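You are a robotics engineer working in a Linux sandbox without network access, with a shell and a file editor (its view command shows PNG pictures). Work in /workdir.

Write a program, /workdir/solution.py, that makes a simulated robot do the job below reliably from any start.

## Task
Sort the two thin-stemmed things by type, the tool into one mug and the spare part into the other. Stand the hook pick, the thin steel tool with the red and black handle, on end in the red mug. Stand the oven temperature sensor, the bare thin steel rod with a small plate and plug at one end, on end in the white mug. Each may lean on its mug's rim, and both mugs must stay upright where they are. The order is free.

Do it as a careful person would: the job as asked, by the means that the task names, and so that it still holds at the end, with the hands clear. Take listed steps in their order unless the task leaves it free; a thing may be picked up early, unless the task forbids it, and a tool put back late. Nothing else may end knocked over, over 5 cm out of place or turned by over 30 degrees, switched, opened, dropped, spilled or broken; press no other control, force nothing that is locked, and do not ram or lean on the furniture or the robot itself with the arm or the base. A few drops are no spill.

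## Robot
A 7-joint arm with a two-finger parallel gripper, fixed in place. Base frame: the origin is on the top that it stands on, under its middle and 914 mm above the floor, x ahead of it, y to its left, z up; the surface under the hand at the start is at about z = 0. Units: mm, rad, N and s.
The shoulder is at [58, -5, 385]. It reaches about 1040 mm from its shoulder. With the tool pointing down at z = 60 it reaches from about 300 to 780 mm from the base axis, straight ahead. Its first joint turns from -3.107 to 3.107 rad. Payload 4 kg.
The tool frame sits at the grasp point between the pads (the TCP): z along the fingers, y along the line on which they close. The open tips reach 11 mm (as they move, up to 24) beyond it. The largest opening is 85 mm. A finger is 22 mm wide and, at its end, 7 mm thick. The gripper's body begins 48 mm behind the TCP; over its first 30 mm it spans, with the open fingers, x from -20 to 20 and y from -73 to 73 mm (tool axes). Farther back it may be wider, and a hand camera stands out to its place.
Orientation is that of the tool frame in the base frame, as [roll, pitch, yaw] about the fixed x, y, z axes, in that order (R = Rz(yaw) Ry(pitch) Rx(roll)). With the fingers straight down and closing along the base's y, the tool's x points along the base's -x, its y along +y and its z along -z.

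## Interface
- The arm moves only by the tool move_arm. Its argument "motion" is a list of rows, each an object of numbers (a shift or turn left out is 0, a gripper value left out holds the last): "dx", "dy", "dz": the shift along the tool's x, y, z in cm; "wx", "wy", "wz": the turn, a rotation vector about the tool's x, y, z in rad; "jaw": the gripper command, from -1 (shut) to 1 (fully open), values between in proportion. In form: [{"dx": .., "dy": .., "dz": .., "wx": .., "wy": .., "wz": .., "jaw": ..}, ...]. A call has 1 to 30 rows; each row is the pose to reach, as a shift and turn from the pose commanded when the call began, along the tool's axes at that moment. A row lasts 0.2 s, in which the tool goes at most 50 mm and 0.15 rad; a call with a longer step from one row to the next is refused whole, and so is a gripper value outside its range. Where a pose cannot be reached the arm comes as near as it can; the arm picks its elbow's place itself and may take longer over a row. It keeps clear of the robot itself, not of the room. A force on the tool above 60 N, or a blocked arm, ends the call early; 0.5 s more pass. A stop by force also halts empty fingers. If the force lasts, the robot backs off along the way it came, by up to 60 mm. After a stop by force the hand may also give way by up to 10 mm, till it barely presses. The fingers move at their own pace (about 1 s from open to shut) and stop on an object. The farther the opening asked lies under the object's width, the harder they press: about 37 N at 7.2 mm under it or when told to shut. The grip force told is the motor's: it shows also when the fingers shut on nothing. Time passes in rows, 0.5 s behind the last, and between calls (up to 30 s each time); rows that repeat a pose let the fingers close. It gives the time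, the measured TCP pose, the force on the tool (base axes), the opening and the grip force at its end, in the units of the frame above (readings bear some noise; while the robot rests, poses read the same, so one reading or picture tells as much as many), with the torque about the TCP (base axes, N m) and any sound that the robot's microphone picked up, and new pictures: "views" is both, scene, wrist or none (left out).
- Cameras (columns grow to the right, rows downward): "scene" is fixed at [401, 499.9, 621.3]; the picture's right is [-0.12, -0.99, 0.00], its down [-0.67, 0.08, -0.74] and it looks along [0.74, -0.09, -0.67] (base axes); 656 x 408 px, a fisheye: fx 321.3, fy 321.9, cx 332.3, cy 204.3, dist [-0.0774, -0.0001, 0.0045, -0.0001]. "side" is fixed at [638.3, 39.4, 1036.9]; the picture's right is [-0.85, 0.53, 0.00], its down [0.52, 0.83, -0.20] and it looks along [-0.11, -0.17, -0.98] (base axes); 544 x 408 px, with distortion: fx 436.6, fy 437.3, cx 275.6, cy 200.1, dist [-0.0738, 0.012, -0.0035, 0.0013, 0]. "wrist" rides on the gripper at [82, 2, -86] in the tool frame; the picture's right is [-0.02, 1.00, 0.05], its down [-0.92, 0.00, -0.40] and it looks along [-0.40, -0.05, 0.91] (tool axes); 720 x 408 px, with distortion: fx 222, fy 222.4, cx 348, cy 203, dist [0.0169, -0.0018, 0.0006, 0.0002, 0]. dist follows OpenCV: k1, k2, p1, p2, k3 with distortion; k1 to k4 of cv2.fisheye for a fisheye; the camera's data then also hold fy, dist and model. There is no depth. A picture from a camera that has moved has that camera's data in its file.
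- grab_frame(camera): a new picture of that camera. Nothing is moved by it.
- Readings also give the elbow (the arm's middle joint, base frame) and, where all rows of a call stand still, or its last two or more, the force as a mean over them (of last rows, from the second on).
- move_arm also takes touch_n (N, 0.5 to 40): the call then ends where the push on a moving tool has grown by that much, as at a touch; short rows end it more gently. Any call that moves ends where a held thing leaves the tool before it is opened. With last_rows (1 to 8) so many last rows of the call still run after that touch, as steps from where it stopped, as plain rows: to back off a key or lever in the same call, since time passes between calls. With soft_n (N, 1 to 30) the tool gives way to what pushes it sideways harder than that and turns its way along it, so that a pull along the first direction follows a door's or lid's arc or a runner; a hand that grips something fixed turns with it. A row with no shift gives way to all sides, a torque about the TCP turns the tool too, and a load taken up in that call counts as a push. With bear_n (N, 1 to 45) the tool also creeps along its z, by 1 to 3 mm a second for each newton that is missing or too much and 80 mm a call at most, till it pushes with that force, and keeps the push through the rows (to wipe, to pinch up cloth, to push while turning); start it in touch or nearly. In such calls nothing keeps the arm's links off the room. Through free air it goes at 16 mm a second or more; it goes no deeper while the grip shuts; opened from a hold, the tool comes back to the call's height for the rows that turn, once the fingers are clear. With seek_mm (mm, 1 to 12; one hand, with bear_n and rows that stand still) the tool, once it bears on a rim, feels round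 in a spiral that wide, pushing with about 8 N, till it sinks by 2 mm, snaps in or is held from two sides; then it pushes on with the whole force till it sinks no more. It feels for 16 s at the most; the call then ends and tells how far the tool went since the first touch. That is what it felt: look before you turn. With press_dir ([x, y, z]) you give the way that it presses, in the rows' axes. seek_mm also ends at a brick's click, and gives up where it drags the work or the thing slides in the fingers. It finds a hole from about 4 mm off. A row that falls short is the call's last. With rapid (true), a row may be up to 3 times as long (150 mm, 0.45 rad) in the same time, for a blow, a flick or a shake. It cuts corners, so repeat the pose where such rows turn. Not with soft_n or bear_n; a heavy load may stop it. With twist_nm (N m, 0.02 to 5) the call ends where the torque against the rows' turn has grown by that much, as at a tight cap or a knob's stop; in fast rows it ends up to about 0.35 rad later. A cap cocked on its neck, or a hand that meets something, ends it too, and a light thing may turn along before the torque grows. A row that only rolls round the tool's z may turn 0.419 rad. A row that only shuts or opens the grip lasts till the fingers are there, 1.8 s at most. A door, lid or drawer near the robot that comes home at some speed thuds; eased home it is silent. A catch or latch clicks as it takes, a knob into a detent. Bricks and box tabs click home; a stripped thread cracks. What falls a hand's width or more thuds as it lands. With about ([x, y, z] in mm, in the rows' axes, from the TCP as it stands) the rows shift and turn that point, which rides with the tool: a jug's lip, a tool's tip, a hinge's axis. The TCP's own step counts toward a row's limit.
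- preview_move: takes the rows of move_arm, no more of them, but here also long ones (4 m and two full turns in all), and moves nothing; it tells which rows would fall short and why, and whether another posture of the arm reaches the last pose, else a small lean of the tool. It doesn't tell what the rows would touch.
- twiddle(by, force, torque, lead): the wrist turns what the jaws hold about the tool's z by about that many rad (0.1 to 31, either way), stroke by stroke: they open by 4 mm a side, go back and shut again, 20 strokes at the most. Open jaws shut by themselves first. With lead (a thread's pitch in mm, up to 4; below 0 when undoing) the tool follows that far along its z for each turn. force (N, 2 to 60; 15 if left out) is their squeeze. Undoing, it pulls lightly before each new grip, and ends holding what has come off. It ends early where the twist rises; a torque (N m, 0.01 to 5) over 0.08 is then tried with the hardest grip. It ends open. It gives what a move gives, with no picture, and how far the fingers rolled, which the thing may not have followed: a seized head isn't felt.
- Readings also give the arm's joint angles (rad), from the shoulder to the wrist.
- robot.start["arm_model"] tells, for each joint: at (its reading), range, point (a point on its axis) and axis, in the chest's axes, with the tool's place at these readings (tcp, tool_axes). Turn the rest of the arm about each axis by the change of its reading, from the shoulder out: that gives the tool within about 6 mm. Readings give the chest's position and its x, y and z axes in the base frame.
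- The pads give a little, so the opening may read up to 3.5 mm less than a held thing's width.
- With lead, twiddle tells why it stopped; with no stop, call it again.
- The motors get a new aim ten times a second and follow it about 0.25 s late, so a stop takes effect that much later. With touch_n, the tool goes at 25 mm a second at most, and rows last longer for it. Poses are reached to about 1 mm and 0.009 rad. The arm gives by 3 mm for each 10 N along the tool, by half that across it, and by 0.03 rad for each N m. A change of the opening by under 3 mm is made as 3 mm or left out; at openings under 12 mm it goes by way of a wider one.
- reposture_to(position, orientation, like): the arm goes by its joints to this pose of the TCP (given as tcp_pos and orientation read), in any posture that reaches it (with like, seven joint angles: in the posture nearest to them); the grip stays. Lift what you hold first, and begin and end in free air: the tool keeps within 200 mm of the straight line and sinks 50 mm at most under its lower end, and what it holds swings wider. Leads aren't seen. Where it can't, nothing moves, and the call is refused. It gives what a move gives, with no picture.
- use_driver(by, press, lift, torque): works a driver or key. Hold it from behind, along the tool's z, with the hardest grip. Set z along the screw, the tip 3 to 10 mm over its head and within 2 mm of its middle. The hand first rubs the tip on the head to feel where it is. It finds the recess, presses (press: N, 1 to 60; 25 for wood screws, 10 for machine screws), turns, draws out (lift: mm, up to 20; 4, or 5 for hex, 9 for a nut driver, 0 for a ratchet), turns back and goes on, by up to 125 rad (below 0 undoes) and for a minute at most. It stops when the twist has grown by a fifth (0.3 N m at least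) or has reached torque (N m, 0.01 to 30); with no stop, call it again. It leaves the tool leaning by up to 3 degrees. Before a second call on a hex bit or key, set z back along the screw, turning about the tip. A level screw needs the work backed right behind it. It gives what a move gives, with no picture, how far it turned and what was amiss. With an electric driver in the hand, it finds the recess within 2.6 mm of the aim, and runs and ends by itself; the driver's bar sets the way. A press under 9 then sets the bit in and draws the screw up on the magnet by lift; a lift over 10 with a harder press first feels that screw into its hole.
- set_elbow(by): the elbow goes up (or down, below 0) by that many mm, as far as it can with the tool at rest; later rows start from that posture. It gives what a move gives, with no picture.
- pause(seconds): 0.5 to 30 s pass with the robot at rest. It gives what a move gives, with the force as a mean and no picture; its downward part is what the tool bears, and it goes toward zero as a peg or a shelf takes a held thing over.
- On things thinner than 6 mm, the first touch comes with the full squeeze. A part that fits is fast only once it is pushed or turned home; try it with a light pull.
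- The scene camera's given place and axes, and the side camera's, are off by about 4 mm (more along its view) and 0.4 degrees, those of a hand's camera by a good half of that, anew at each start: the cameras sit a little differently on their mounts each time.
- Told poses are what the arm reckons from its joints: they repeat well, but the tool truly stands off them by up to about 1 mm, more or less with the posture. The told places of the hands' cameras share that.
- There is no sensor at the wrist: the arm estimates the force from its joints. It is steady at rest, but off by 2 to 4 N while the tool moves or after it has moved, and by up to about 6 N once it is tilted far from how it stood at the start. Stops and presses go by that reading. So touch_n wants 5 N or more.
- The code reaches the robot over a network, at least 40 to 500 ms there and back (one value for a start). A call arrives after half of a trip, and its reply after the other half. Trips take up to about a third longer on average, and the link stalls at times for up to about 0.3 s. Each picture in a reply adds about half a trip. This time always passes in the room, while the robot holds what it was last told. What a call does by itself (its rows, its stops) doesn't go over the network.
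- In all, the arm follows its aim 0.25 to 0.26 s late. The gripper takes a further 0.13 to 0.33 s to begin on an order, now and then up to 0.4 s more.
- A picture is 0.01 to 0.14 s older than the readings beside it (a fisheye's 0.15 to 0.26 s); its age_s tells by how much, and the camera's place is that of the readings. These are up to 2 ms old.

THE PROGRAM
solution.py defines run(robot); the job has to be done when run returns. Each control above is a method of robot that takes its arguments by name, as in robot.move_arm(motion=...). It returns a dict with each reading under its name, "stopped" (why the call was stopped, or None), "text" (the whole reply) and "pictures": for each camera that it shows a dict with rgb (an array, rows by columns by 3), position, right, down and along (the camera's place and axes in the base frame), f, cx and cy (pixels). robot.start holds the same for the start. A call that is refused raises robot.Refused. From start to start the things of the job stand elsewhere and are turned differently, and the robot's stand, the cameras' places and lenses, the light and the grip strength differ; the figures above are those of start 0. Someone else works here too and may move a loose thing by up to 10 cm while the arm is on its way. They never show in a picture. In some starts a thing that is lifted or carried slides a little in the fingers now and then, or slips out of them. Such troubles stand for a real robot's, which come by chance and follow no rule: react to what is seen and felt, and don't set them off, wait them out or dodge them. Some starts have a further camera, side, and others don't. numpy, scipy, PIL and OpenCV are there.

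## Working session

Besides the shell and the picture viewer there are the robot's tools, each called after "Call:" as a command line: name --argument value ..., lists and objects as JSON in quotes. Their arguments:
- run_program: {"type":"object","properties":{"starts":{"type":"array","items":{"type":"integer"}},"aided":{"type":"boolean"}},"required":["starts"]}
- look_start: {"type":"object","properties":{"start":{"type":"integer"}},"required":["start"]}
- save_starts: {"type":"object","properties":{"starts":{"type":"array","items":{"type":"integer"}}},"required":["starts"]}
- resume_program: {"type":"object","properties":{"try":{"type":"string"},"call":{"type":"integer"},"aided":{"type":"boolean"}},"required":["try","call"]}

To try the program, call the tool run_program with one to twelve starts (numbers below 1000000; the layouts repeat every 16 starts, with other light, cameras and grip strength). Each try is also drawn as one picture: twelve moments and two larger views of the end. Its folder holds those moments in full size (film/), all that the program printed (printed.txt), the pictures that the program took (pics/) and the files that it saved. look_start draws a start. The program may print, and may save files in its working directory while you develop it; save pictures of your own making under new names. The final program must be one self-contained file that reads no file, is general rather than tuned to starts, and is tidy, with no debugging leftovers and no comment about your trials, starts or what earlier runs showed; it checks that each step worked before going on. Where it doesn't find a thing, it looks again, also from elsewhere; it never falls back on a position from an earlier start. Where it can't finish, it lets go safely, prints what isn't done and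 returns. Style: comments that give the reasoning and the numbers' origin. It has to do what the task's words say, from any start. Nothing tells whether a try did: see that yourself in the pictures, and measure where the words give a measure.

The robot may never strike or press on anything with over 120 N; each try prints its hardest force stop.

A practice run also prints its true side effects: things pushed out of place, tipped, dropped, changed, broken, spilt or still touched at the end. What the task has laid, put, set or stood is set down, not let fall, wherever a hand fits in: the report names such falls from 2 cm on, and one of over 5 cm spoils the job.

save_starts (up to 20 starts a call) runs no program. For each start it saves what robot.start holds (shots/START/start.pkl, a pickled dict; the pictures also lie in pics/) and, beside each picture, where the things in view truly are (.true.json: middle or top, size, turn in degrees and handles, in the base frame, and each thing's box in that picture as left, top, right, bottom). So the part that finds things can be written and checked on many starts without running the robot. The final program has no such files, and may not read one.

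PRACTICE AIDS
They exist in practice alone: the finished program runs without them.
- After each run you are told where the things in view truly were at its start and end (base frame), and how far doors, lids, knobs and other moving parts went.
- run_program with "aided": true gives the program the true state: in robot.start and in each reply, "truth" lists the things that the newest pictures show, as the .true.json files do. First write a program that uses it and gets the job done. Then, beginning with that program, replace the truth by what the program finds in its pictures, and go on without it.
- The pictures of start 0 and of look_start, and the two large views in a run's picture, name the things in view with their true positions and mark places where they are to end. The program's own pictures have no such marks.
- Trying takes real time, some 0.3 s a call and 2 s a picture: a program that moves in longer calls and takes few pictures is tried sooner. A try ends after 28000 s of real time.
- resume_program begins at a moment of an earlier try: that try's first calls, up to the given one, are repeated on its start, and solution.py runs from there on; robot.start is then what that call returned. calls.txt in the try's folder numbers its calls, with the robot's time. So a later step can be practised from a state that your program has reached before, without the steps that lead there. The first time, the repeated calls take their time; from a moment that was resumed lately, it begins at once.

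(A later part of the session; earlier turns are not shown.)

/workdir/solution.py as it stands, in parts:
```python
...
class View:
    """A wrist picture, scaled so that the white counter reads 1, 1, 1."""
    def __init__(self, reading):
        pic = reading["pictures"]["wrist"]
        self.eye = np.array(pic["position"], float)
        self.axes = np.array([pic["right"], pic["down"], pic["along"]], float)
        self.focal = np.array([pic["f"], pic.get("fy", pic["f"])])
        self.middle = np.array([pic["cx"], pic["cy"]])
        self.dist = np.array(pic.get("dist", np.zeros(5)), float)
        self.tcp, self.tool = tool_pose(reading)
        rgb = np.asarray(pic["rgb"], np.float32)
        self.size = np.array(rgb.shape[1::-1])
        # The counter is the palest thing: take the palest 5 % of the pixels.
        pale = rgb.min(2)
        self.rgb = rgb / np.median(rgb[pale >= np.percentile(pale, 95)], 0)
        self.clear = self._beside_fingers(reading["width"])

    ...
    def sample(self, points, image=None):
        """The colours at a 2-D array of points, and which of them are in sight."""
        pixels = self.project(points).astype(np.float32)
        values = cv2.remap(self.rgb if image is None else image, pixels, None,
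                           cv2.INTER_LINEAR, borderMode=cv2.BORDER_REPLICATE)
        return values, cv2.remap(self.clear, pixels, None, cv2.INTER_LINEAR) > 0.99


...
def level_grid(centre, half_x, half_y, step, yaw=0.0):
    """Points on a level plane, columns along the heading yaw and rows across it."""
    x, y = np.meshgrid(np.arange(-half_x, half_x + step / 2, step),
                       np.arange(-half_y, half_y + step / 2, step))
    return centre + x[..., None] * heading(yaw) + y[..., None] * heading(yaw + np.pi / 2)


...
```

View /workdir/v/sheet.png

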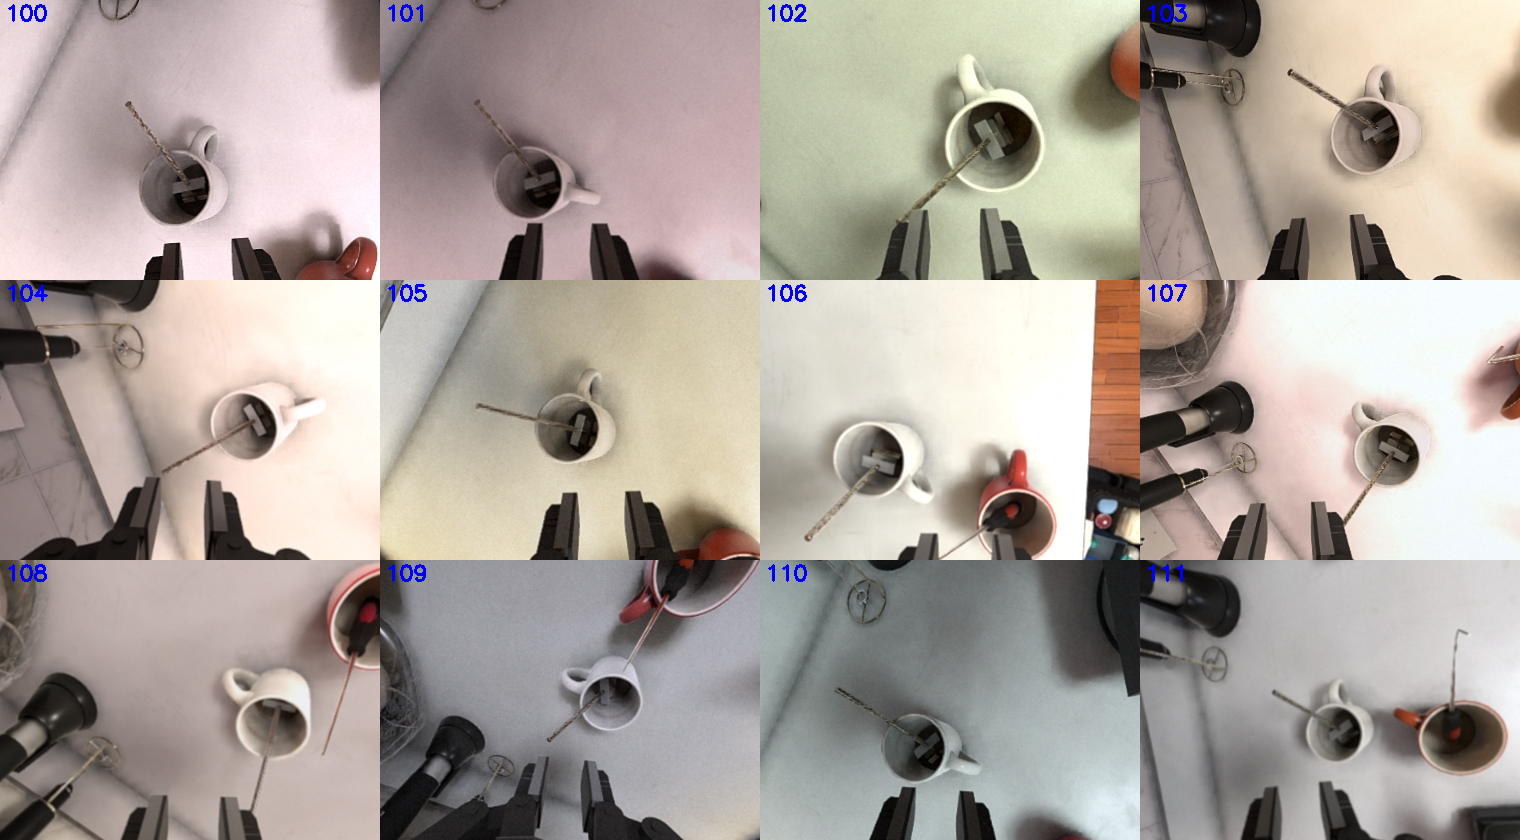

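Call:
run_program --starts '[112,113,114,115,70016,70017,70018,70019,70020,70021,70022,70023]'

```text
start 112: the program ran to its end; ended at 289 s after 120 calls; force stops 0; side effects: none; picture: runs/017_start112/film.png
truly, at the start (base frame, mm): hook pick middle [660.0, -227.0, 10.0], turned -84.0 degrees; mug middle [489.0, 14.0, 47.0], turned -177.0 degrees; oven temperature sensor middle [861.0, -187.0, 6.0], turned -93.0 degrees; mug middle [466.0, -107.0, 47.0], turned -72.0 degrees; driver chuck middle [573.0, 32.0, 198.0], turned to -0.0 degrees (shut 0.0, open 360.0); driver trigger middle [635.0, 48.0, 155.0], slid to -0.0 (shut 0.0, open 7.0); impact driver middle [654.0, 52.0, 140.0], turned -166.0 degrees; battery pack middle [659.0, 54.0, 20.0], turned -166.0 degrees; range knob middle [705.0, -40.0, 14.0], turned -137.0 degrees; knob bezel middle [753.0, 26.0, 4.0], turned -131.0 degrees
truly, at the end (base frame, mm): hook pick middle [474.0, -2.0, 109.0], turned -149.0 degrees; mug middle [489.0, 14.0, 47.0], turned -177.0 degrees; oven temperature sensor middle [431.0, -90.0, 90.0], turned 0.0 degrees; mug middle [466.0, -107.0, 47.0], turned -72.0 degrees; driver chuck middle [573.0, 32.0, 198.0], turned to -0.0 degrees (shut 0.0, open 360.0); direction switch middle [654.0, 56.0, 174.0], slid to -4.0 (shut -4.0, open 4.0); driver trigger middle [635.0, 48.0, 155.0], slid to -0.0 (shut 0.0, open 7.0); impact driver middle [654.0, 52.0, 140.0], turned -166.0 degrees
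truly, parts that move: driver chuck turns from 0 (shut) to 360 (open) degrees: -0 at the start, -0 to -0 on the way, -0 at the end; driver trigger slides from 0 (shut) to 7 (open) mm: -0 at the start, -0 to -0 on the way, -0 at the end; corkscrew button slides from 0 (shut) to 2 (open) mm: -0 at the start, -0 to -0 on the way, -0 at the end; direction switch slides from -4 (shut) to 4 (open) mm: -4 at the start, -4 to -4 on the way, -4 at the end; battery pack release button turns from 0 (shut) to 14 (open) degrees: -0 at the start, -0 to -0 on the way, -0 at the end; microwave start key slides from 0 (shut) to 2 (open) mm: -0 at the start, -0 to -0 on the way, -0 at the end; microwave nine key slides from 0 (shut) to 2 (open) mm: -0 at the start, -0 to -0 on the way, -0 at the end; pliers handle turns from 0 (shut) to 32 (open) degrees: -0 at the start, -0 to -0 on the way, -0 at the end

start 113: the program ran to its end; ended at 286 s after 120 calls; force stops 0; side effects: none; picture: runs/017_start113/film.png
truly, at the start (base frame, mm): hook pick middle [591.0, -236.0, 7.0], turned -75.0 degrees; mug middle [470.0, 68.0, 44.0], turned -167.0 degrees; oven temperature sensor middle [769.0, -225.0, 3.0], turned 68.0 degrees; mug middle [458.0, -78.0, 44.0], turned 59.0 degrees; direction switch middle [622.0, 35.0, 171.0], slid to -4.0 (shut -4.0, open 4.0); driver chuck middle [554.0, -16.0, 195.0], turned to -0.0 degrees (shut 0.0, open 360.0); driver trigger middle [608.0, 20.0, 152.0], slid to -0.0 (shut 0.0, open 7.0); impact driver middle [624.0, 31.0, 137.0], turned -146.0 degrees
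truly, at the end (base frame, mm): hook pick middle [480.0, 36.0, 105.0], turned -104.0 degrees; mug middle [470.0, 68.0, 44.0], turned -167.0 degrees; oven temperature sensor middle [433.0, -118.0, 88.0], turned 49.0 degrees; mug middle [458.0, -78.0, 44.0], turned 59.0 degrees; driver chuck middle [554.0, -16.0, 195.0], turned to -0.0 degrees (shut 0.0, open 360.0); direction switch middle [622.0, 35.0, 171.0], slid to -4.0 (shut -4.0, open 4.0); driver trigger middle [608.0, 20.0, 152.0], slid to -0.0 (shut 0.0, open 7.0); impact driver middle [624.0, 31.0, 137.0], turned -146.0 degrees
truly, parts that move: direction switch slides from -4 (shut) to 4 (open) mm: -4 at the start, -4 to -4 on the way, -4 at the end; driver chuck turns from 0 (shut) to 360 (open) degrees: -0 at the start, -0 to -0 on the way, -0 at the end; driver trigger slides from 0 (shut) to 7 (open) mm: -0 at the start, -0 to -0 on the way, -0 at the end; battery pack release button turns from 0 (shut) to 14 (open) degrees: -0 at the start, -0 to -0 on the way, -0 at the end; microwave start key slides from 0 (shut) to 2 (open) mm: -0 at the start, -0 to -0 on the way, -0 at the end; microwave nine key slides from 0 (shut) to 2 (open) mm: -0 at the start, -0 to -0 on the way, -0 at the end; microwave six key slides from 0 (shut) to 2 (open) mm: -0 at the start, -0 to -0 on the way, -0 at the end; microwave zero key slides from 0 (shut) to 2 (open) mm: -0 at the start, -0 to -0 on the way, -0 at the end

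start 114: the program ran to its end; ended at 304 s after 122 calls; force stops 0; side effects: none; picture: runs/017_start114/film.png
truly, at the start (base frame, mm): hook pick middle [697.0, -147.0, 9.0], turned -58.0 degrees; mug middle [511.0, 90.0, 47.0], turned -14.0 degrees; oven temperature sensor middle [799.0, -269.0, 5.0], turned 104.0 degrees; mug middle [482.0, -141.0, 47.0], turned -51.0 degrees; driver chuck middle [619.0, 60.0, 197.0], turned to -0.0 degrees (shut 0.0, open 360.0); impact driver middle [683.0, 115.0, 140.0], turned -139.0 degrees; milk frother middle [355.0, -416.0, 168.0], turned 158.0 degrees; corkscrew button middle [257.0, -386.0, 221.0], slid to -0.0 (shut 0.0, open 2.0); range knob middle [744.0, -22.0, 14.0], turned -138.0 degrees; battery pack middle [687.0, 118.0, 19.0], turned -139.0 degrees; electric corkscrew middle [266.0, -399.0, 164.0], turned -145.0 degrees
truly, at the end (base frame, mm): hook pick middle [485.0, 59.0, 109.0], turned -101.0 degrees; mug middle [511.0, 90.0, 47.0], turned -14.0 degrees; oven temperature sensor middle [449.0, -145.0, 89.0], turned 45.0 degrees; mug middle [482.0, -141.0, 47.0], turned -51.0 degrees; driver chuck middle [619.0, 60.0, 197.0], turned to -0.0 degrees (shut 0.0, open 360.0); direction switch middle [681.0, 118.0, 173.0], slid to -4.0 (shut -4.0, open 4.0); driver trigger middle [669.0, 102.0, 154.0], slid to -0.0 (shut 0.0, open 7.0); impact driver middle [683.0, 115.0, 140.0], turned -139.0 degrees
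truly, parts that move: driver chuck turns from 0 (shut) to 360 (open) degrees: -0 at the start, -0 to -0 on the way, -0 at the end; corkscrew button slides from 0 (shut) to 2 (open) mm: -0 at the start, -0 to -0 on the way, -0 at the end; direction switch slides from -4 (shut) to 4 (open) mm: -4 at the start, -4 to -4 on the way, -4 at the end; driver trigger slides from 0 (shut) to 7 (open) mm: -0 at the start, -0 to -0 on the way, -0 at the end; microwave start key slides from 0 (shut) to 2 (open) mm: -0 at the start, -0 to -0 on the way, -0 at the end; microwave nine key slides from 0 (shut) to 2 (open) mm: -0 at the start, -0 to -0 on the way, -0 at the end; microwave six key slides from 0 (shut) to 2 (open) mm: -0 at the start, -0 to -0 on the way, -0 at the end; microwave zero key slides from 0 (shut) to 2 (open) mm: -0 at the start, -0 to -0 on the way, -0 at the end

start 115: the program ran to its end; ended at 290 s after 116 calls; force stops 0; side effects: none; picture: runs/017_start115/film.png
truly, at the start (base frame, mm): hook pick middle [679.0, -197.0, 8.0], turned -88.0 degrees; mug middle [520.0, 67.0, 45.0], turned -120.0 degrees; oven temperature sensor middle [826.0, -271.0, 4.0], turned 94.0 degrees; mug middle [472.0, -145.0, 45.0], turned -143.0 degrees; driver chuck middle [599.0, 91.0, 196.0], turned to -0.0 degrees (shut 0.0, open 360.0); impact driver middle [683.0, 82.0, 139.0], turned 174.0 degrees; range knob middle [718.0, -30.0, 12.0], turned -158.0 degrees; battery pack middle [687.0, 82.0, 18.0], turned 174.0 degrees; battery pack release button middle [743.0, 76.0, 25.0], turned to -0.0 degrees (shut 0.0, open 14.0); milk frother middle [320.0, -458.0, 167.0], turned -171.0 degrees
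truly, at the end (base frame, mm): hook pick middle [508.0, 51.0, 104.0], turned -120.0 degrees; mug middle [520.0, 67.0, 45.0], turned -120.0 degrees; oven temperature sensor middle [500.0, -158.0, 87.0], turned 120.0 degrees; mug middle [472.0, -145.0, 45.0], turned -143.0 degrees; driver chuck middle [599.0, 91.0, 196.0], turned to -0.0 degrees (shut 0.0, open 360.0); direction switch middle [684.0, 86.0, 172.0], slid to -4.0 (shut -4.0, open 4.0); driver trigger middle [664.0, 84.0, 153.0], slid to -0.0 (shut 0.0, open 7.0); impact driver middle [683.0, 82.0, 139.0], turned 174.0 degrees
truly, parts that move: driver chuck turns from 0 (shut) to 360 (open) degrees: -0 at the start, -0 to -0 on the way, -0 at the end; battery pack release button turns from 0 (shut) to 14 (open) degrees: -0 at the start, -0 to -0 on the way, -0 at the end; driver trigger slides from 0 (shut) to 7 (open) mm: -0 at the start, -0 to -0 on the way, -0 at the end; direction switch slides from -4 (shut) to 4 (open) mm: -4 at the start, -4 to -4 on the way, -4 at the end; microwave start key slides from 0 (shut) to 2 (open) mm: -0 at the start, -0 to -0 on the way, -0 at the end; microwave nine key slides from 0 (shut) to 2 (open) mm: -0 at the start, -0 to -0 on the way, -0 at the end; microwave six key slides from 0 (shut) to 2 (open) mm: -0 at the start, -0 to -0 on the way, -0 at the end; microwave zero key slides from 0 (shut) to 2 (open) mm: -0 at the start, -0 to -0 on the way, -0 at the end

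start 70016: the program ran to its end; ended at 312 s after 116 calls; force stops 0; side effects: none; picture: runs/017_start70016/film.png
truly, at the start (base frame, mm): hook pick middle [660.0, -227.0, 10.0], turned -84.0 degrees; mug middle [489.0, 14.0, 47.0], turned -177.0 degrees; oven temperature sensor middle [861.0, -187.0, 6.0], turned -93.0 degrees; mug middle [466.0, -107.0, 47.0], turned -72.0 degrees; driver chuck middle [573.0, 32.0, 198.0], turned to -0.0 degrees (shut 0.0, open 360.0); corkscrew button middle [217.0, -392.0, 221.0], slid to -0.0 (shut 0.0, open 2.0); electric corkscrew middle [218.0, -409.0, 164.0], turned -179.0 degrees; milk frother middle [293.0, -459.0, 169.0], turned 154.0 degrees; driver trigger middle [635.0, 48.0, 155.0], slid to -0.0 (shut 0.0, open 7.0); mixer head middle [34.0, -336.0, 238.0], turned to -0.0 degrees (shut 0.0, open 45.0); impact driver middle [654.0, 52.0, 140.0], turned -166.0 degrees; mixer dust cover middle [34.0, -308.0, 152.0], turned 179.0 degrees; mixer whisk middle [35.0, -289.0, 117.0], turned to -0.0 degrees (shut 0.0, open 360.0); corkscrew cradle middle [217.0, -391.0, 70.0], turned -179.0 degrees; frother stand middle [293.0, -459.0, 77.0], turned 154.0 degrees; steel mixing bowl middle [35.0, -289.0, 101.0], turned 179.0 degrees
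truly, at the end (base frame, mm): hook pick middle [470.0, 23.0, 108.0], turned 167.0 degrees; mug middle [489.0, 14.0, 47.0], turned -177.0 degrees; oven temperature sensor middle [433.0, -88.0, 89.0], turned 0.0 degrees; mug middle [466.0, -107.0, 47.0], turned -72.0 degrees; driver chuck middle [573.0, 32.0, 198.0], turned to -0.0 degrees (shut 0.0, open 360.0); direction switch middle [654.0, 56.0, 174.0], slid to -4.0 (shut -4.0, open 4.0); driver trigger middle [635.0, 48.0, 155.0], slid to -0.0 (shut 0.0, open 7.0); impact driver middle [654.0, 52.0, 140.0], turned -166.0 degrees; battery pack middle [659.0, 54.0, 20.0], turned -166.0 degrees
truly, parts that move: driver chuck turns from 0 (shut) to 360 (open) degrees: -0 at the start, -0 to -0 on the way, -0 at the end; corkscrew button slides from 0 (shut) to 2 (open) mm: -0 at the start, -0 to -0 on the way, -0 at the end; driver trigger slides from 0 (shut) to 7 (open) mm: -0 at the start, -0 to -0 on the way, -0 at the end; mixer head turns from 0 (shut) to 45 (open) degrees: -0 at the start, -0 to -0 on the way, -0 at the end; mixer whisk turns from 0 (shut) to 360 (open) degrees: -0 at the start, -0 to -0 on the way, -0 at the end; direction switch slides from -4 (shut) to 4 (open) mm: -4 at the start, -4 to -4 on the way, -4 at the end; microwave clear key slides from 0 (shut) to 2 (open) mm: -0 at the start, -0 to -0 on the way, -0 at the end; microwave seven key slides from 0 (shut) to 2 (open) mm: -0 at the start, -0 to -0 on the way, -0 at the end

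start 70017: the program ran to its end; ended at 420 s after 203 calls; force stops 0; side effects: none; picture: runs/017_start70017/film.png
truly, at the start (base frame, mm): hook pick middle [591.0, -237.0, 7.0], turned -75.0 degrees; mug middle [470.0, 67.0, 44.0], turned -167.0 degrees; oven temperature sensor middle [769.0, -226.0, 3.0], turned 68.0 degrees; mug middle [458.0, -78.0, 44.0], turned 59.0 degrees; driver chuck middle [554.0, -16.0, 195.0], turned to -0.0 degrees (shut 0.0, open 360.0); direction switch middle [622.0, 35.0, 171.0], slid to -4.0 (shut -4.0, open 4.0); driver trigger middle [608.0, 20.0, 152.0], slid to -0.0 (shut 0.0, open 7.0); impact driver middle [624.0, 31.0, 137.0], turned -146.0 degrees; battery pack middle [628.0, 34.0, 17.0], turned -146.0 degrees; range knob middle [661.0, -73.0, 11.0], turned -142.0 degrees; battery pack release button middle [674.0, 65.0, 24.0], turned to -0.0 degrees (shut 0.0, open 14.0); knob bezel middle [695.0, 1.0, 1.0], turned -132.0 degrees; range knob middle [738.0, -53.0, 11.0], turned 136.0 degrees
truly, at the end (base frame, mm): hook pick middle [482.0, 35.0, 105.0], turned -103.0 degrees; mug middle [470.0, 67.0, 44.0], turned -167.0 degrees; oven temperature sensor middle [423.0, -109.0, 88.0], turned 42.0 degrees; mug middle [458.0, -78.0, 44.0], turned 59.0 degrees; driver chuck middle [554.0, -16.0, 195.0], turned to -0.0 degrees (shut 0.0, open 360.0); direction switch middle [622.0, 35.0, 171.0], slid to -4.0 (shut -4.0, open 4.0); driver trigger middle [608.0, 20.0, 152.0], slid to -0.0 (shut 0.0, open 7.0); impact driver middle [624.0, 31.0, 137.0], turned -146.0 degrees; battery pack middle [628.0, 34.0, 17.0], turned -146.0 degrees; battery pack release button middle [674.0,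 65.0, 24.0], turned to -0.0 degrees (shut 0.0, open 14.0)
truly, parts that move: driver chuck turns from 0 (shut) to 360 (open) degrees: -0 at the start, -0 to -0 on the way, -0 at the end; direction switch slides from -4 (shut) to 4 (open) mm: -4 at the start, -4 to -4 on the way, -4 at the end; driver trigger slides from 0 (shut) to 7 (open) mm: -0 at the start, -0 to -0 on the way, -0 at the end; battery pack release button turns from 0 (shut) to 14 (open) degrees: -0 at the start, -0 to -0 on the way, -0 at the end; pliers handle turns from 0 (shut) to 32 (open) degrees: 0 at the start, 0 to 0 on the way, 0 at the end; plate wall cupboard door turns from 0 (shut) to 105 (open) degrees: 0 at the start, 0 to 0 on the way, 0 at the end; pan drawer slides from 0 (shut) to 400 (open) mm: 0 at the start, 0 to 0 on the way, 0 at the end; frother button slides from 0 (shut) to 2 (open) mm: -0 at the start, -0 to -0 on the way, -0 at the end
Starting over: there is no clear way for the arm.
Looking again: the hook pick slipped out of the fingers.
Looking again: the oven temperature sensor slipped out of the fingers.

start 70018: the program ran to its end; ended at 418 s after 149 calls; force stops 0; side effects: none; picture: runs/017_start70018/film.png
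truly, at the start (base frame, mm): hook pick middle [697.0, -147.0, 9.0], turned -58.0 degrees; mug middle [511.0, 90.0, 47.0], turned -14.0 degrees; oven temperature sensor middle [799.0, -269.0, 5.0], turned 104.0 degrees; mug middle [482.0, -141.0, 47.0], turned -51.0 degrees; driver chuck middle [619.0, 60.0, 197.0], turned to -0.0 degrees (shut 0.0, open 360.0); impact driver middle [683.0, 115.0, 140.0], turned -139.0 degrees; milk frother middle [355.0, -416.0, 168.0], turned 158.0 degrees; corkscrew button middle [257.0, -386.0, 221.0], slid to -0.0 (shut 0.0, open 2.0); range knob middle [744.0, -22.0, 14.0], turned -138.0 degrees; battery pack middle [687.0, 118.0, 19.0], turned -139.0 degrees; electric corkscrew middle [266.0, -399.0, 164.0], turned -145.0 degrees
truly, at the end (base frame, mm): hook pick middle [487.0, 59.0, 109.0], turned -103.0 degrees; mug middle [511.0, 90.0, 47.0], turned -14.0 degrees; oven temperature sensor middle [470.0, -155.0, 89.0], turned 90.0 degrees; mug middle [482.0, -141.0, 47.0], turned -51.0 degrees; driver chuck middle [619.0, 60.0, 197.0], turned to -0.0 degrees (shut 0.0, open 360.0); direction switch middle [681.0, 118.0, 173.0], slid to -4.0 (shut -4.0, open 4.0); driver trigger middle [669.0, 102.0, 154.0], slid to -0.0 (shut 0.0, open 7.0); impact driver middle [683.0, 115.0, 140.0], turned -139.0 degrees
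truly, parts that move: driver chuck turns from 0 (shut) to 360 (open) degrees: -0 at the start, -0 to -0 on the way, -0 at the end; corkscrew button slides from 0 (shut) to 2 (open) mm: -0 at the start, -0 to -0 on the way, -0 at the end; direction switch slides from -4 (shut) to 4 (open) mm: -4 at the start, -4 to -4 on the way, -4 at the end; driver trigger slides from 0 (shut) to 7 (open) mm: -0 at the start, -0 to -0 on the way, -0 at the end; microwave start key slides from 0 (shut) to 2 (open) mm: -0 at the start, -0 to -0 on the way, -0 at the end; microwave nine key slides from 0 (shut) to 2 (open) mm: -0 at the start, -0 to -0 on the way, -0 at the end; microwave six key slides from 0 (shut) to 2 (open) mm: -0 at the start, -0 to -0 on the way, -0 at the end; microwave zero key slides from 0 (shut) to 2 (open) mm: -0 at the start, -0 to -0 on the way, -0 at the end
Looking again: the oven temperature sensor is not where it was.

start 70019: the program ran to its end; ended at 473 s after 181 calls; force stops 0; side effects: none; picture: runs/017_start70019/film.png
truly, at the start (base frame, mm): hook pick middle [679.0, -197.0, 8.0], turned -88.0 degrees; mug middle [520.0, 67.0, 45.0], turned -120.0 degrees; oven temperature sensor middle [826.0, -271.0, 4.0], turned 94.0 degrees; mug middle [472.0, -145.0, 45.0], turned -143.0 degrees; driver chuck middle [599.0, 91.0, 196.0], turned to -0.0 degrees (shut 0.0, open 360.0); driver trigger middle [664.0, 84.0, 153.0], slid to -0.0 (shut 0.0, open 7.0); direction switch middle [684.0, 86.0, 172.0], slid to -4.0 (shut -4.0, open 4.0); impact driver middle [683.0, 82.0, 139.0], turned 174.0 degrees; range knob middle [718.0, -30.0, 12.0], turned -158.0 degrees; battery pack middle [687.0, 82.0, 18.0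], turned 174.0 degrees; battery pack release button middle [743.0, 76.0, 25.0], turned to -0.0 degrees (shut 0.0, open 14.0); corkscrew button middle [236.0, -411.0, 219.0], slid to -0.0 (shut 0.0, open 2.0); milk frother middle [320.0, -458.0, 167.0], turned -171.0 degrees
truly, at the end (base frame, mm): hook pick middle [520.0, 119.0, 105.0], turned 101.0 degrees; mug middle [520.0, 67.0, 45.0], turned -120.0 degrees; oven temperature sensor middle [502.0, -158.0, 88.0], turned 120.0 degrees; mug middle [472.0, -145.0, 45.0], turned -143.0 degrees; driver chuck middle [599.0, 91.0, 196.0], turned to -0.0 degrees (shut 0.0, open 360.0); direction switch middle [684.0, 86.0, 172.0], slid to -4.0 (shut -4.0, open 4.0); driver trigger middle [664.0, 84.0, 153.0], slid to -0.0 (shut 0.0, open 7.0); impact driver middle [683.0, 82.0, 139.0], turned 174.0 degrees
truly, parts that move: driver chuck turns from 0 (shut) to 360 (open) degrees: -0 at the start, -0 to -0 on the way, -0 at the end; driver trigger slides from 0 (shut) to 7 (open) mm: -0 at the start, -0 to -0 on the way, -0 at the end; direction switch slides from -4 (shut) to 4 (open) mm: -4 at the start, -4 to -4 on the way, -4 at the end; battery pack release button turns from 0 (shut) to 14 (open) degrees: -0 at the start, -0 to -0 on the way, -0 at the end; corkscrew button slides from 0 (shut) to 2 (open) mm: -0 at the start, -0 to -0 on the way, -0 at the end; microwave start key slides from 0 (shut) to 2 (open) mm: -0 at the start, -0 to -0 on the way, -0 at the end; microwave nine key slides from 0 (shut) to 2 (open) mm: -0 at the start, -0 to -0 on the way, -0 at the end; microwave six key slides from 0 (shut) to 2 (open) mm: -0 at the start, -0 to -0 on the way, -0 at the end
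Looking again: the oven temperature sensor slipped out of the fingers.
Looking again: the oven temperature sensor slipped out of the fingers.
Looking again: the oven temperature sensor slipped out of the fingers.

start 70020: the program ran to its end; ended at 200 s after 92 calls; force stops 0; side effects: none; picture: runs/017_start70020/film.png
truly, at the start (base frame, mm): hook pick middle [296.0, -499.0, 9.0], turned -130.0 degrees; mug middle [291.0, -214.0, 47.0], turned 150.0 degrees; oven temperature sensor middle [343.0, -635.0, 5.0], turned -140.0 degrees; mug middle [151.0, -344.0, 47.0], turned 146.0 degrees; driver chuck middle [400.0, -191.0, 197.0], turned to 0.0 degrees (shut 0.0, open 360.0); direction switch middle [449.0, -260.0, 173.0], slid to -4.0 (shut -4.0, open 4.0); driver trigger middle [435.0, -246.0, 154.0], slid to -0.0 (shut 0.0, open 7.0); impact driver middle [445.0, -262.0, 140.0], turned 123.0 degrees; battery pack middle [448.0, -266.0, 19.0], turned 123.0 degrees; battery pack release button middle [478.0, -313.0, 26.0], turned to -0.0 degrees (shut 0.0, open 14.0)
truly, at the end (base frame, mm): hook pick middle [296.0, -189.0, 109.0], turned 107.0 degrees; mug middle [291.0, -214.0, 47.0], turned 150.0 degrees; oven temperature sensor middle [138.0, -354.0, 88.0], turned 0.0 degrees; mug middle [151.0, -344.0, 47.0], turned 146.0 degrees; driver chuck middle [400.0, -191.0, 197.0], turned to 0.0 degrees (shut 0.0, open 360.0); direction switch middle [449.0, -260.0, 173.0], slid to -4.0 (shut -4.0, open 4.0); driver trigger middle [435.0, -246.0, 154.0], slid to -0.0 (shut 0.0, open 7.0); impact driver middle [445.0, -262.0, 140.0], turned 123.0 degrees; battery pack middle [448.0, -266.0, 19.0], turned 123.0 degrees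; battery pack release button middle [478.0, -313.0, 26.0], turned to -0.0 degrees (shut 0.0, open 14.0)
truly, parts that move: driver chuck turns from 0 (shut) to 360 (open) degrees: 0 at the start, 0 to 0 on the way, 0 at the end; direction switch slides from -4 (shut) to 4 (open) mm: -4 at the start, -4 to -4 on the way, -4 at the end; driver trigger slides from 0 (shut) to 7 (open) mm: -0 at the start, -0 to -0 on the way, -0 at the end; battery pack release button turns from 0 (shut) to 14 (open) degrees: -0 at the start, -0 to -0 on the way, -0 at the end; plate wall cupboard door turns from 0 (shut) to 105 (open) degrees: 0 at the start, 0 to 0 on the way, 0 at the end; pliers handle turns from 0 (shut) to 32 (open) degrees: -0 at the start, -0 to -0 on the way, -0 at the end; pan drawer slides from 0 (shut) to 400 (open) mm: 0 at the start, 0 to 0 on the way, 0 at the end; frother whisk turns from 0 (shut) to 360 (open) degrees: 0 at the start, 0 to 0 on the way, 0 at the end

start 70021: the program ran to its end; ended at 264 s after 109 calls; force stops 0; side effects: none; picture: runs/017_start70021/film.png
truly, at the start (base frame, mm): hook pick middle [679.0, -111.0, 6.0], turned -73.0 degrees; mug middle [507.0, 116.0, 44.0], turned -39.0 degrees; oven temperature sensor middle [834.0, -134.0, 2.0], turned -104.0 degrees; mug middle [496.0, -100.0, 44.0], turned 121.0 degrees; driver chuck middle [554.0, 147.0, 194.0], turned to -0.0 degrees (shut 0.0, open 360.0); direction switch middle [638.0, 161.0, 170.0], slid to -4.0 (shut -4.0, open 4.0); driver trigger middle [618.0, 155.0, 151.0], slid to -0.0 (shut 0.0, open 7.0); impact driver middle [638.0, 157.0, 137.0], turned -173.0 degrees; battery pack middle [642.0, 158.0, 16.0], turned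 -173.0 degrees; range knob middle [753.0, 21.0, 11.0], turned -113.0 degrees; knob bezel middle [747.0, 133.0, 0.0], turned -124.0 degrees; range knob middle [834.0, 53.0, 11.0], turned 88.0 degrees; pliers middle [853.0, 116.0, 3.0], turned 150.0 degrees
truly, at the end (base frame, mm): hook pick middle [455.0, 126.0, 104.0], turned 177.0 degrees; mug middle [507.0, 116.0, 44.0], turned -39.0 degrees; oven temperature sensor middle [484.0, -135.0, 85.0], turned 46.0 degrees; mug middle [496.0, -100.0, 44.0], turned 121.0 degrees; driver chuck middle [554.0, 147.0, 194.0], turned to -0.0 degrees (shut 0.0, open 360.0); direction switch middle [638.0, 161.0, 170.0], slid to -4.0 (shut -4.0, open 4.0); driver trigger middle [618.0, 155.0, 151.0], slid to -0.0 (shut 0.0, open 7.0); impact driver middle [638.0, 157.0, 137.0], turned -173.0 degrees; battery pack middle [642.0, 158.0, 16.0], turned -173.0 degrees
truly, parts that move: driver chuck turns from 0 (shut) to 360 (open) degrees: -0 at the start, -0 to -0 on the way, -0 at the end; direction switch slides from -4 (shut) to 4 (open) mm: -4 at the start, -4 to -4 on the way, -4 at the end; driver trigger slides from 0 (shut) to 7 (open) mm: -0 at the start, -0 to -0 on the way, -0 at the end; microwave start key slides from 0 (shut) to 2 (open) mm: -0 at the start, -0 to -0 on the way, -0 at the end; microwave nine key slides from 0 (shut) to 2 (open) mm: -0 at the start, -0 to -0 on the way, -0 at the end; microwave six key slides from 0 (shut) to 2 (open) mm: -0 at the start, -0 to -0 on the way, -0 at the end; microwave zero key slides from 0 (shut) to 2 (open) mm: -0 at the start, -0 to -0 on the way, -0 at the end; microwave eight key slides from 0 (shut) to 2 (open) mm: -0 at the start, -0 to -0 on the way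, -0 at the end

start 70022: the program ran to its end; ended at 418 s after 178 calls; force stops 0; side effects: none; picture: runs/017_start70022/film.png
truly, at the start (base frame, mm): hook pick middle [607.0, -252.0, 9.0], turned -93.0 degrees; mug middle [449.0, 51.0, 46.0], turned 118.0 degrees; oven temperature sensor middle [699.0, -297.0, 4.0], turned 67.0 degrees; mug middle [390.0, -102.0, 46.0], turned 159.0 degrees; driver chuck middle [542.0, -40.0, 197.0], turned to -0.0 degrees (shut 0.0, open 360.0); driver trigger middle [593.0, -1.0, 154.0], slid to -0.0 (shut 0.0, open 7.0); impact driver middle [609.0, 11.0, 139.0], turned -143.0 degrees; battery pack middle [612.0, 13.0, 19.0], turned -143.0 degrees; range knob middle [676.0, -118.0, 13.0], turned -132.0 degrees; knob bezel middle [693.0, -21.0, 3.0], turned -134.0 degrees; range knob middle [734.0, -77.0, 13.0], turned 134.0 degrees
truly, at the end (base frame, mm): hook pick middle [442.0, 4.0, 109.0], turned -120.0 degrees; mug middle [449.0, 51.0, 46.0], turned 118.0 degrees; oven temperature sensor middle [401.0, -135.0, 88.0], turned 76.0 degrees; mug middle [399.0, -102.0, 46.0], turned 150.0 degrees; driver chuck middle [542.0, -40.0, 197.0], turned to -0.0 degrees (shut 0.0, open 360.0); direction switch middle [607.0, 14.0, 173.0], slid to -4.0 (shut -4.0, open 4.0); driver trigger middle [593.0, -1.0, 154.0], slid to -0.0 (shut 0.0, open 7.0); impact driver middle [609.0, 11.0, 139.0], turned -143.0 degrees; battery pack release button middle [657.0, 47.0, 26.0], turned to -0.0 degrees (shut 0.0, open 14.0); battery pack middle [612.0, 13.0, 19.0], turned -143.0 degrees
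truly, parts that move: driver chuck turns from 0 (shut) to 360 (open) degrees: -0 at the start, -0 to -0 on the way, -0 at the end; driver trigger slides from 0 (shut) to 7 (open) mm: -0 at the start, -0 to -0 on the way, -0 at the end; direction switch slides from -4 (shut) to 4 (open) mm: -4 at the start, -4 to -4 on the way, -4 at the end; battery pack release button turns from 0 (shut) to 14 (open) degrees: -0 at the start, -0 to -0 on the way, -0 at the end; microwave start key slides from 0 (shut) to 2 (open) mm: -0 at the start, -0 to -0 on the way, -0 at the end; microwave nine key slides from 0 (shut) to 2 (open) mm: -0 at the start, -0 to -0 on the way, -0 at the end; pliers handle turns from 0 (shut) to 32 (open) degrees: -0 at the start, -0 to -0 on the way, -0 at the end; frother whisk turns from 0 (shut) to 360 (open) degrees: 0 at the start, 0 to 0 on the way, 0 at the end
Looking again: the oven temperature sensor is not where it was.
Looking again: the hook pick slipped out of the fingers.

start 70023: the program ran to its end; ended at 343 s after 132 calls; force stops 0; side effects: none; picture: runs/017_start70023/film.png
truly, at the start (base frame, mm): hook pick middle [215.0, -540.0, 3.0], turned -134.0 degrees; mug middle [271.0, -251.0, 40.0], turned 127.0 degrees; oven temperature sensor middle [358.0, -678.0, -1.0], turned 112.0 degrees; mug middle [117.0, -366.0, 40.0], turned 108.0 degrees; driver chuck middle [325.0, -309.0, 191.0], turned to -0.0 degrees (shut 0.0, open 360.0); driver trigger middle [387.0, -328.0, 148.0], slid to -0.0 (shut 0.0, open 7.0); impact driver middle [405.0, -334.0, 133.0], turned 163.0 degrees; battery pack middle [410.0, -335.0, 13.0], turned 163.0 degrees; range knob middle [410.0, -459.0, 7.0],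 turned 165.0 degrees; knob bezel middle [453.0, -438.0, -3.0], turned -180.0 degrees; range knob middle [429.0, -550.0, 7.0], turned 105.0 degrees; knob bezel middle [535.0, -461.0, -3.0], turned -140.0 degrees; pliers middle [512.0, -575.0, -1.0], turned 49.0 degrees; milk frother middle [-211.0, -417.0, 162.0], turned 120.0 degrees
truly, at the end (base frame, mm): hook pick middle [263.0, -234.0, 100.0], turned 133.0 degrees; mug middle [271.0, -251.0, 40.0], turned 127.0 degrees; oven temperature sensor middle [96.0, -381.0, 80.0], turned 1.0 degrees; mug middle [117.0, -366.0, 40.0], turned 108.0 degrees; driver chuck middle [325.0, -309.0, 191.0], turned to -0.0 degrees (shut 0.0, open 360.0); direction switch middle [407.0, -330.0, 167.0], slid to -4.0 (shut -4.0, open 4.0); driver trigger middle [387.0, -328.0, 148.0], slid to -0.0 (shut 0.0, open 7.0); impact driver middle [405.0, -334.0, 133.0], turned 163.0 degrees; battery pack release button middle [463.0, -352.0, 20.0], turned to -0.0 degrees (shut 0.0, open 14.0); battery pack middle [410.0, -335.0, 13.0], turned 163.0 degrees
truly, parts that move: driver chuck turns from 0 (shut) to 360 (open) degrees: -0 at the start, -0 to -0 on the way, -0 at the end; driver trigger slides from 0 (shut) to 7 (open) mm: -0 at the start, -0 to -0 on the way, -0 at the end; direction switch slides from -4 (shut) to 4 (open) mm: -4 at the start, -4 to -4 on the way, -4 at the end; battery pack release button turns from 0 (shut) to 14 (open) degrees: -0 at the start, -0 to -0 on the way, -0 at the end; pliers handle turns from 0 (shut) to 32 (open) degrees: -0 at the start, -0 to -0 on the way, -0 at the end; pan drawer slides from 0 (shut) to 400 (open) mm: 0 at the start, 0 to 0 on the way, 0 at the end; frother button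 slides from 0 (shut) to 2 (open) mm: -0 at the start, -0 to -0 on the way, -0 at the end; corkscrew button slides from 0 (shut) to 2 (open) mm: -0 at the start, -0 to -0 on the way, -0 at the end
Looking again: the oven temperature sensor is not where it was.
```

```bash
cd /workdir && cut -c1-170 runs/017_start70022/calls.txt | head -200 | awk '{print}' | grep -v reposture | cut -c1-150 | head -90; ls runs/017_start70022/pics | grep png | tr '\n' ' '; cat t_k.py
```

```text
3 3.9 s move_arm
7 17.9 s move_arm
10 22.8 s move_arm
13 27.3 s move_arm
16 39.5 s move_arm
17 59.6 s move_arm
22 70.4 s move_arm
23 72.2 s move_arm
24 74.2 s move_arm
25 80.5 s move_arm
26 82.3 s move_arm
27 83.0 s move_arm
28 84.5 s move_arm
35 98.8 s move_arm
36 101.7 s move_arm
37 103.0 s move_arm
38 104.5 s move_arm
39 105.5 s move_arm
45 117.5 s move_arm
46 120.4 s move_arm
49 124.6 s move_arm
52 129.8 s move_arm
54 133.8 s move_arm
55 157.7 s move_arm
58 165.3 s move_arm
59 167.0 s move_arm
60 168.8 s move_arm
61 172.3 s move_arm
62 174.0 s move_arm
63 174.8 s move_arm
64 176.3 s move_arm
72 191.5 s move_arm
73 195.7 s move_arm
74 197.0 s move_arm
75 198.0 s move_arm
79 205.6 s move_arm
80 208.2 s move_arm
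82 213.0 s move_arm
83 214.7 s move_arm
84 216.5 s move_arm
85 220.3 s move_arm
86 221.8 s move_arm
87 222.6 s move_arm
88 224.1 s move_arm
93 231.8 s move_arm
98 242.5 s move_arm
99 243.6 s move_arm
100 247.8 s move_arm
101 251.3 s move_arm
102 252.7 s move_arm
103 254.4 s move_arm
106 258.1 s move_arm
108 262.1 s move_arm
111 267.8 s move_arm
112 271.5 s move_arm
117 279.2 s move_arm
118 281.1 s move_arm
119 282.9 s move_arm
120 287.8 s move_arm
121 289.2 s move_arm
122 291.3 s move_arm
123 292.7 s move_arm
124 293.4 s move_arm
125 295.1 s move_arm
132 320.9 s move_arm
134 324.7 s move_arm
135 328.3 s move_arm
140 338.0 s move_arm
141 339.7 s move_arm
142 341.5 s move_arm
143 345.0 s move_arm
144 346.6 s move_arm
145 348.4 s move_arm
146 349.9 s move_arm
147 350.7 s move_arm
148 352.4 s move_arm
156 370.2 s move_arm
161 379.2 s move_arm
162 380.5 s move_arm
163 384.7 s move_arm
164 388.4 s move_arm
165 389.8 s move_arm
166 391.6 s move_arm
169 398.3 s move_arm
171 402.6 s move_arm
173 405.5 s move_arm
175 408.5 s move_arm
178 417.8 s move_arm
000_scene.png 000_side.png 000_wrist.png 003_wrist.png 009_wrist.png 012_wrist.png 016_wrist.png 020_wrist.png 028_wrist.png 035_wrist.png 059_wrist.png 064_wrist.png 067_wrist.png 070_wrist.png 075_wrist.png 081_wrist.png 100_wrist.png 104_wrist.png 110_wrist.png 116_wrist.png 122_wrist.png 131_wrist.png 133_wrist.png 137_wrist.png 143_wrist.png 151_wrist.png 161_wrist.png 163_wrist.png 170_wrist.png 178_wrist.png 188_wrist.png 193_wrist.png 202_wrist.png 204_wrist.png 206_wrist.png 208_wrist.png 212_wrist.png from dev import *
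ims=[]
for a in sys.argv[1:]:
    run,ks=a.split(':');f=sorted(glob.glob(f'runs/{run}/pics/*wrist.png'),key=lambda p:int(os.path.basename(p).split('_')[0]))[1:]
    for k in ks.split(','):
        im=cv2.imread(f[int(k)])[...,::-1].copy();cv2.putText(im,f'{run[9:]}:{k}',(5,20),0,.7,(0,255,0),2);ims.append(im)
show(ims,3 if len(ims)!=4 else 2,scale=.62)
```

```bash
cd /workdir && cat runs/017_start70022/pics/064_wrist.json; echo; cat > t_mv.py <<'E'
import sys,glob,json,os,cv2,numpy as np
import solution as S
run=sys.argv[1]; top=np.array(list(map(float,sys.argv[2:5])))
ims=[]
for p in sorted(glob.glob(f'runs/{run}/pics/*wrist.png')):
    j=json.load(open(p[:-3]+'json'))
    j=j.get('camera',j) if isinstance(j.get('camera'),dict) else j
    pic=dict(j); pic['rgb']=cv2.imread(p)[...,::-1]
    if 'f' not in pic: pic['f']=pic['fx']
    v=S.View.__new__(S.View)
    v.eye=np.array(pic['position']);v.axes=np.array([pic['right'],pic['down'],pic['along']]);v.focal=np.array([pic['f'],pic.get('fy',pic['f'])]);v.middle=np.array([pic['cx'],pic['cy']]);v.dist=np.array(pic['dist'])
    v.rgb=np.float32(pic['rgb']);v.clear=np.ones(v.rgb.shape[:2],np.float32)
    g=S.level_grid(top,90,90,1)
    im,seen=v.sample(g); im=np.uint8(im*seen[...,None])[...,::-1].copy()
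    cv2.circle(im,(90,90),39,(0,255,0),1)
    cv2.putText(im,os.path.basename(p)[:3],(3,14),0,.5,(255,0,0),2); ims.append(im)
while len(ims)%8: ims.append(np.zeros_like(ims[0]))
cv2.imwrite('v/a.png',np.vstack([np.hstack(ims[i:i+8]) for i in range(0,len(ims),8)]))
E
python t_mv.py 017_start70022 390 -102 93
```

```text
{"position": [324.9, -63.2, 175.2], "right": [-0.9288, 0.3685, -0.0389], "down": [0.3705, 0.9257, -0.0761], "along": [0.0079, -0.0851, -0.9963], "f": 295.4, "cx": 342.5, "cy": 215.9, "fy": 295.0, "dist": [-0.0082, -0.0135, 0.0013, -0.0009, 0], "model": "radial", "age_s": 0.1}
```

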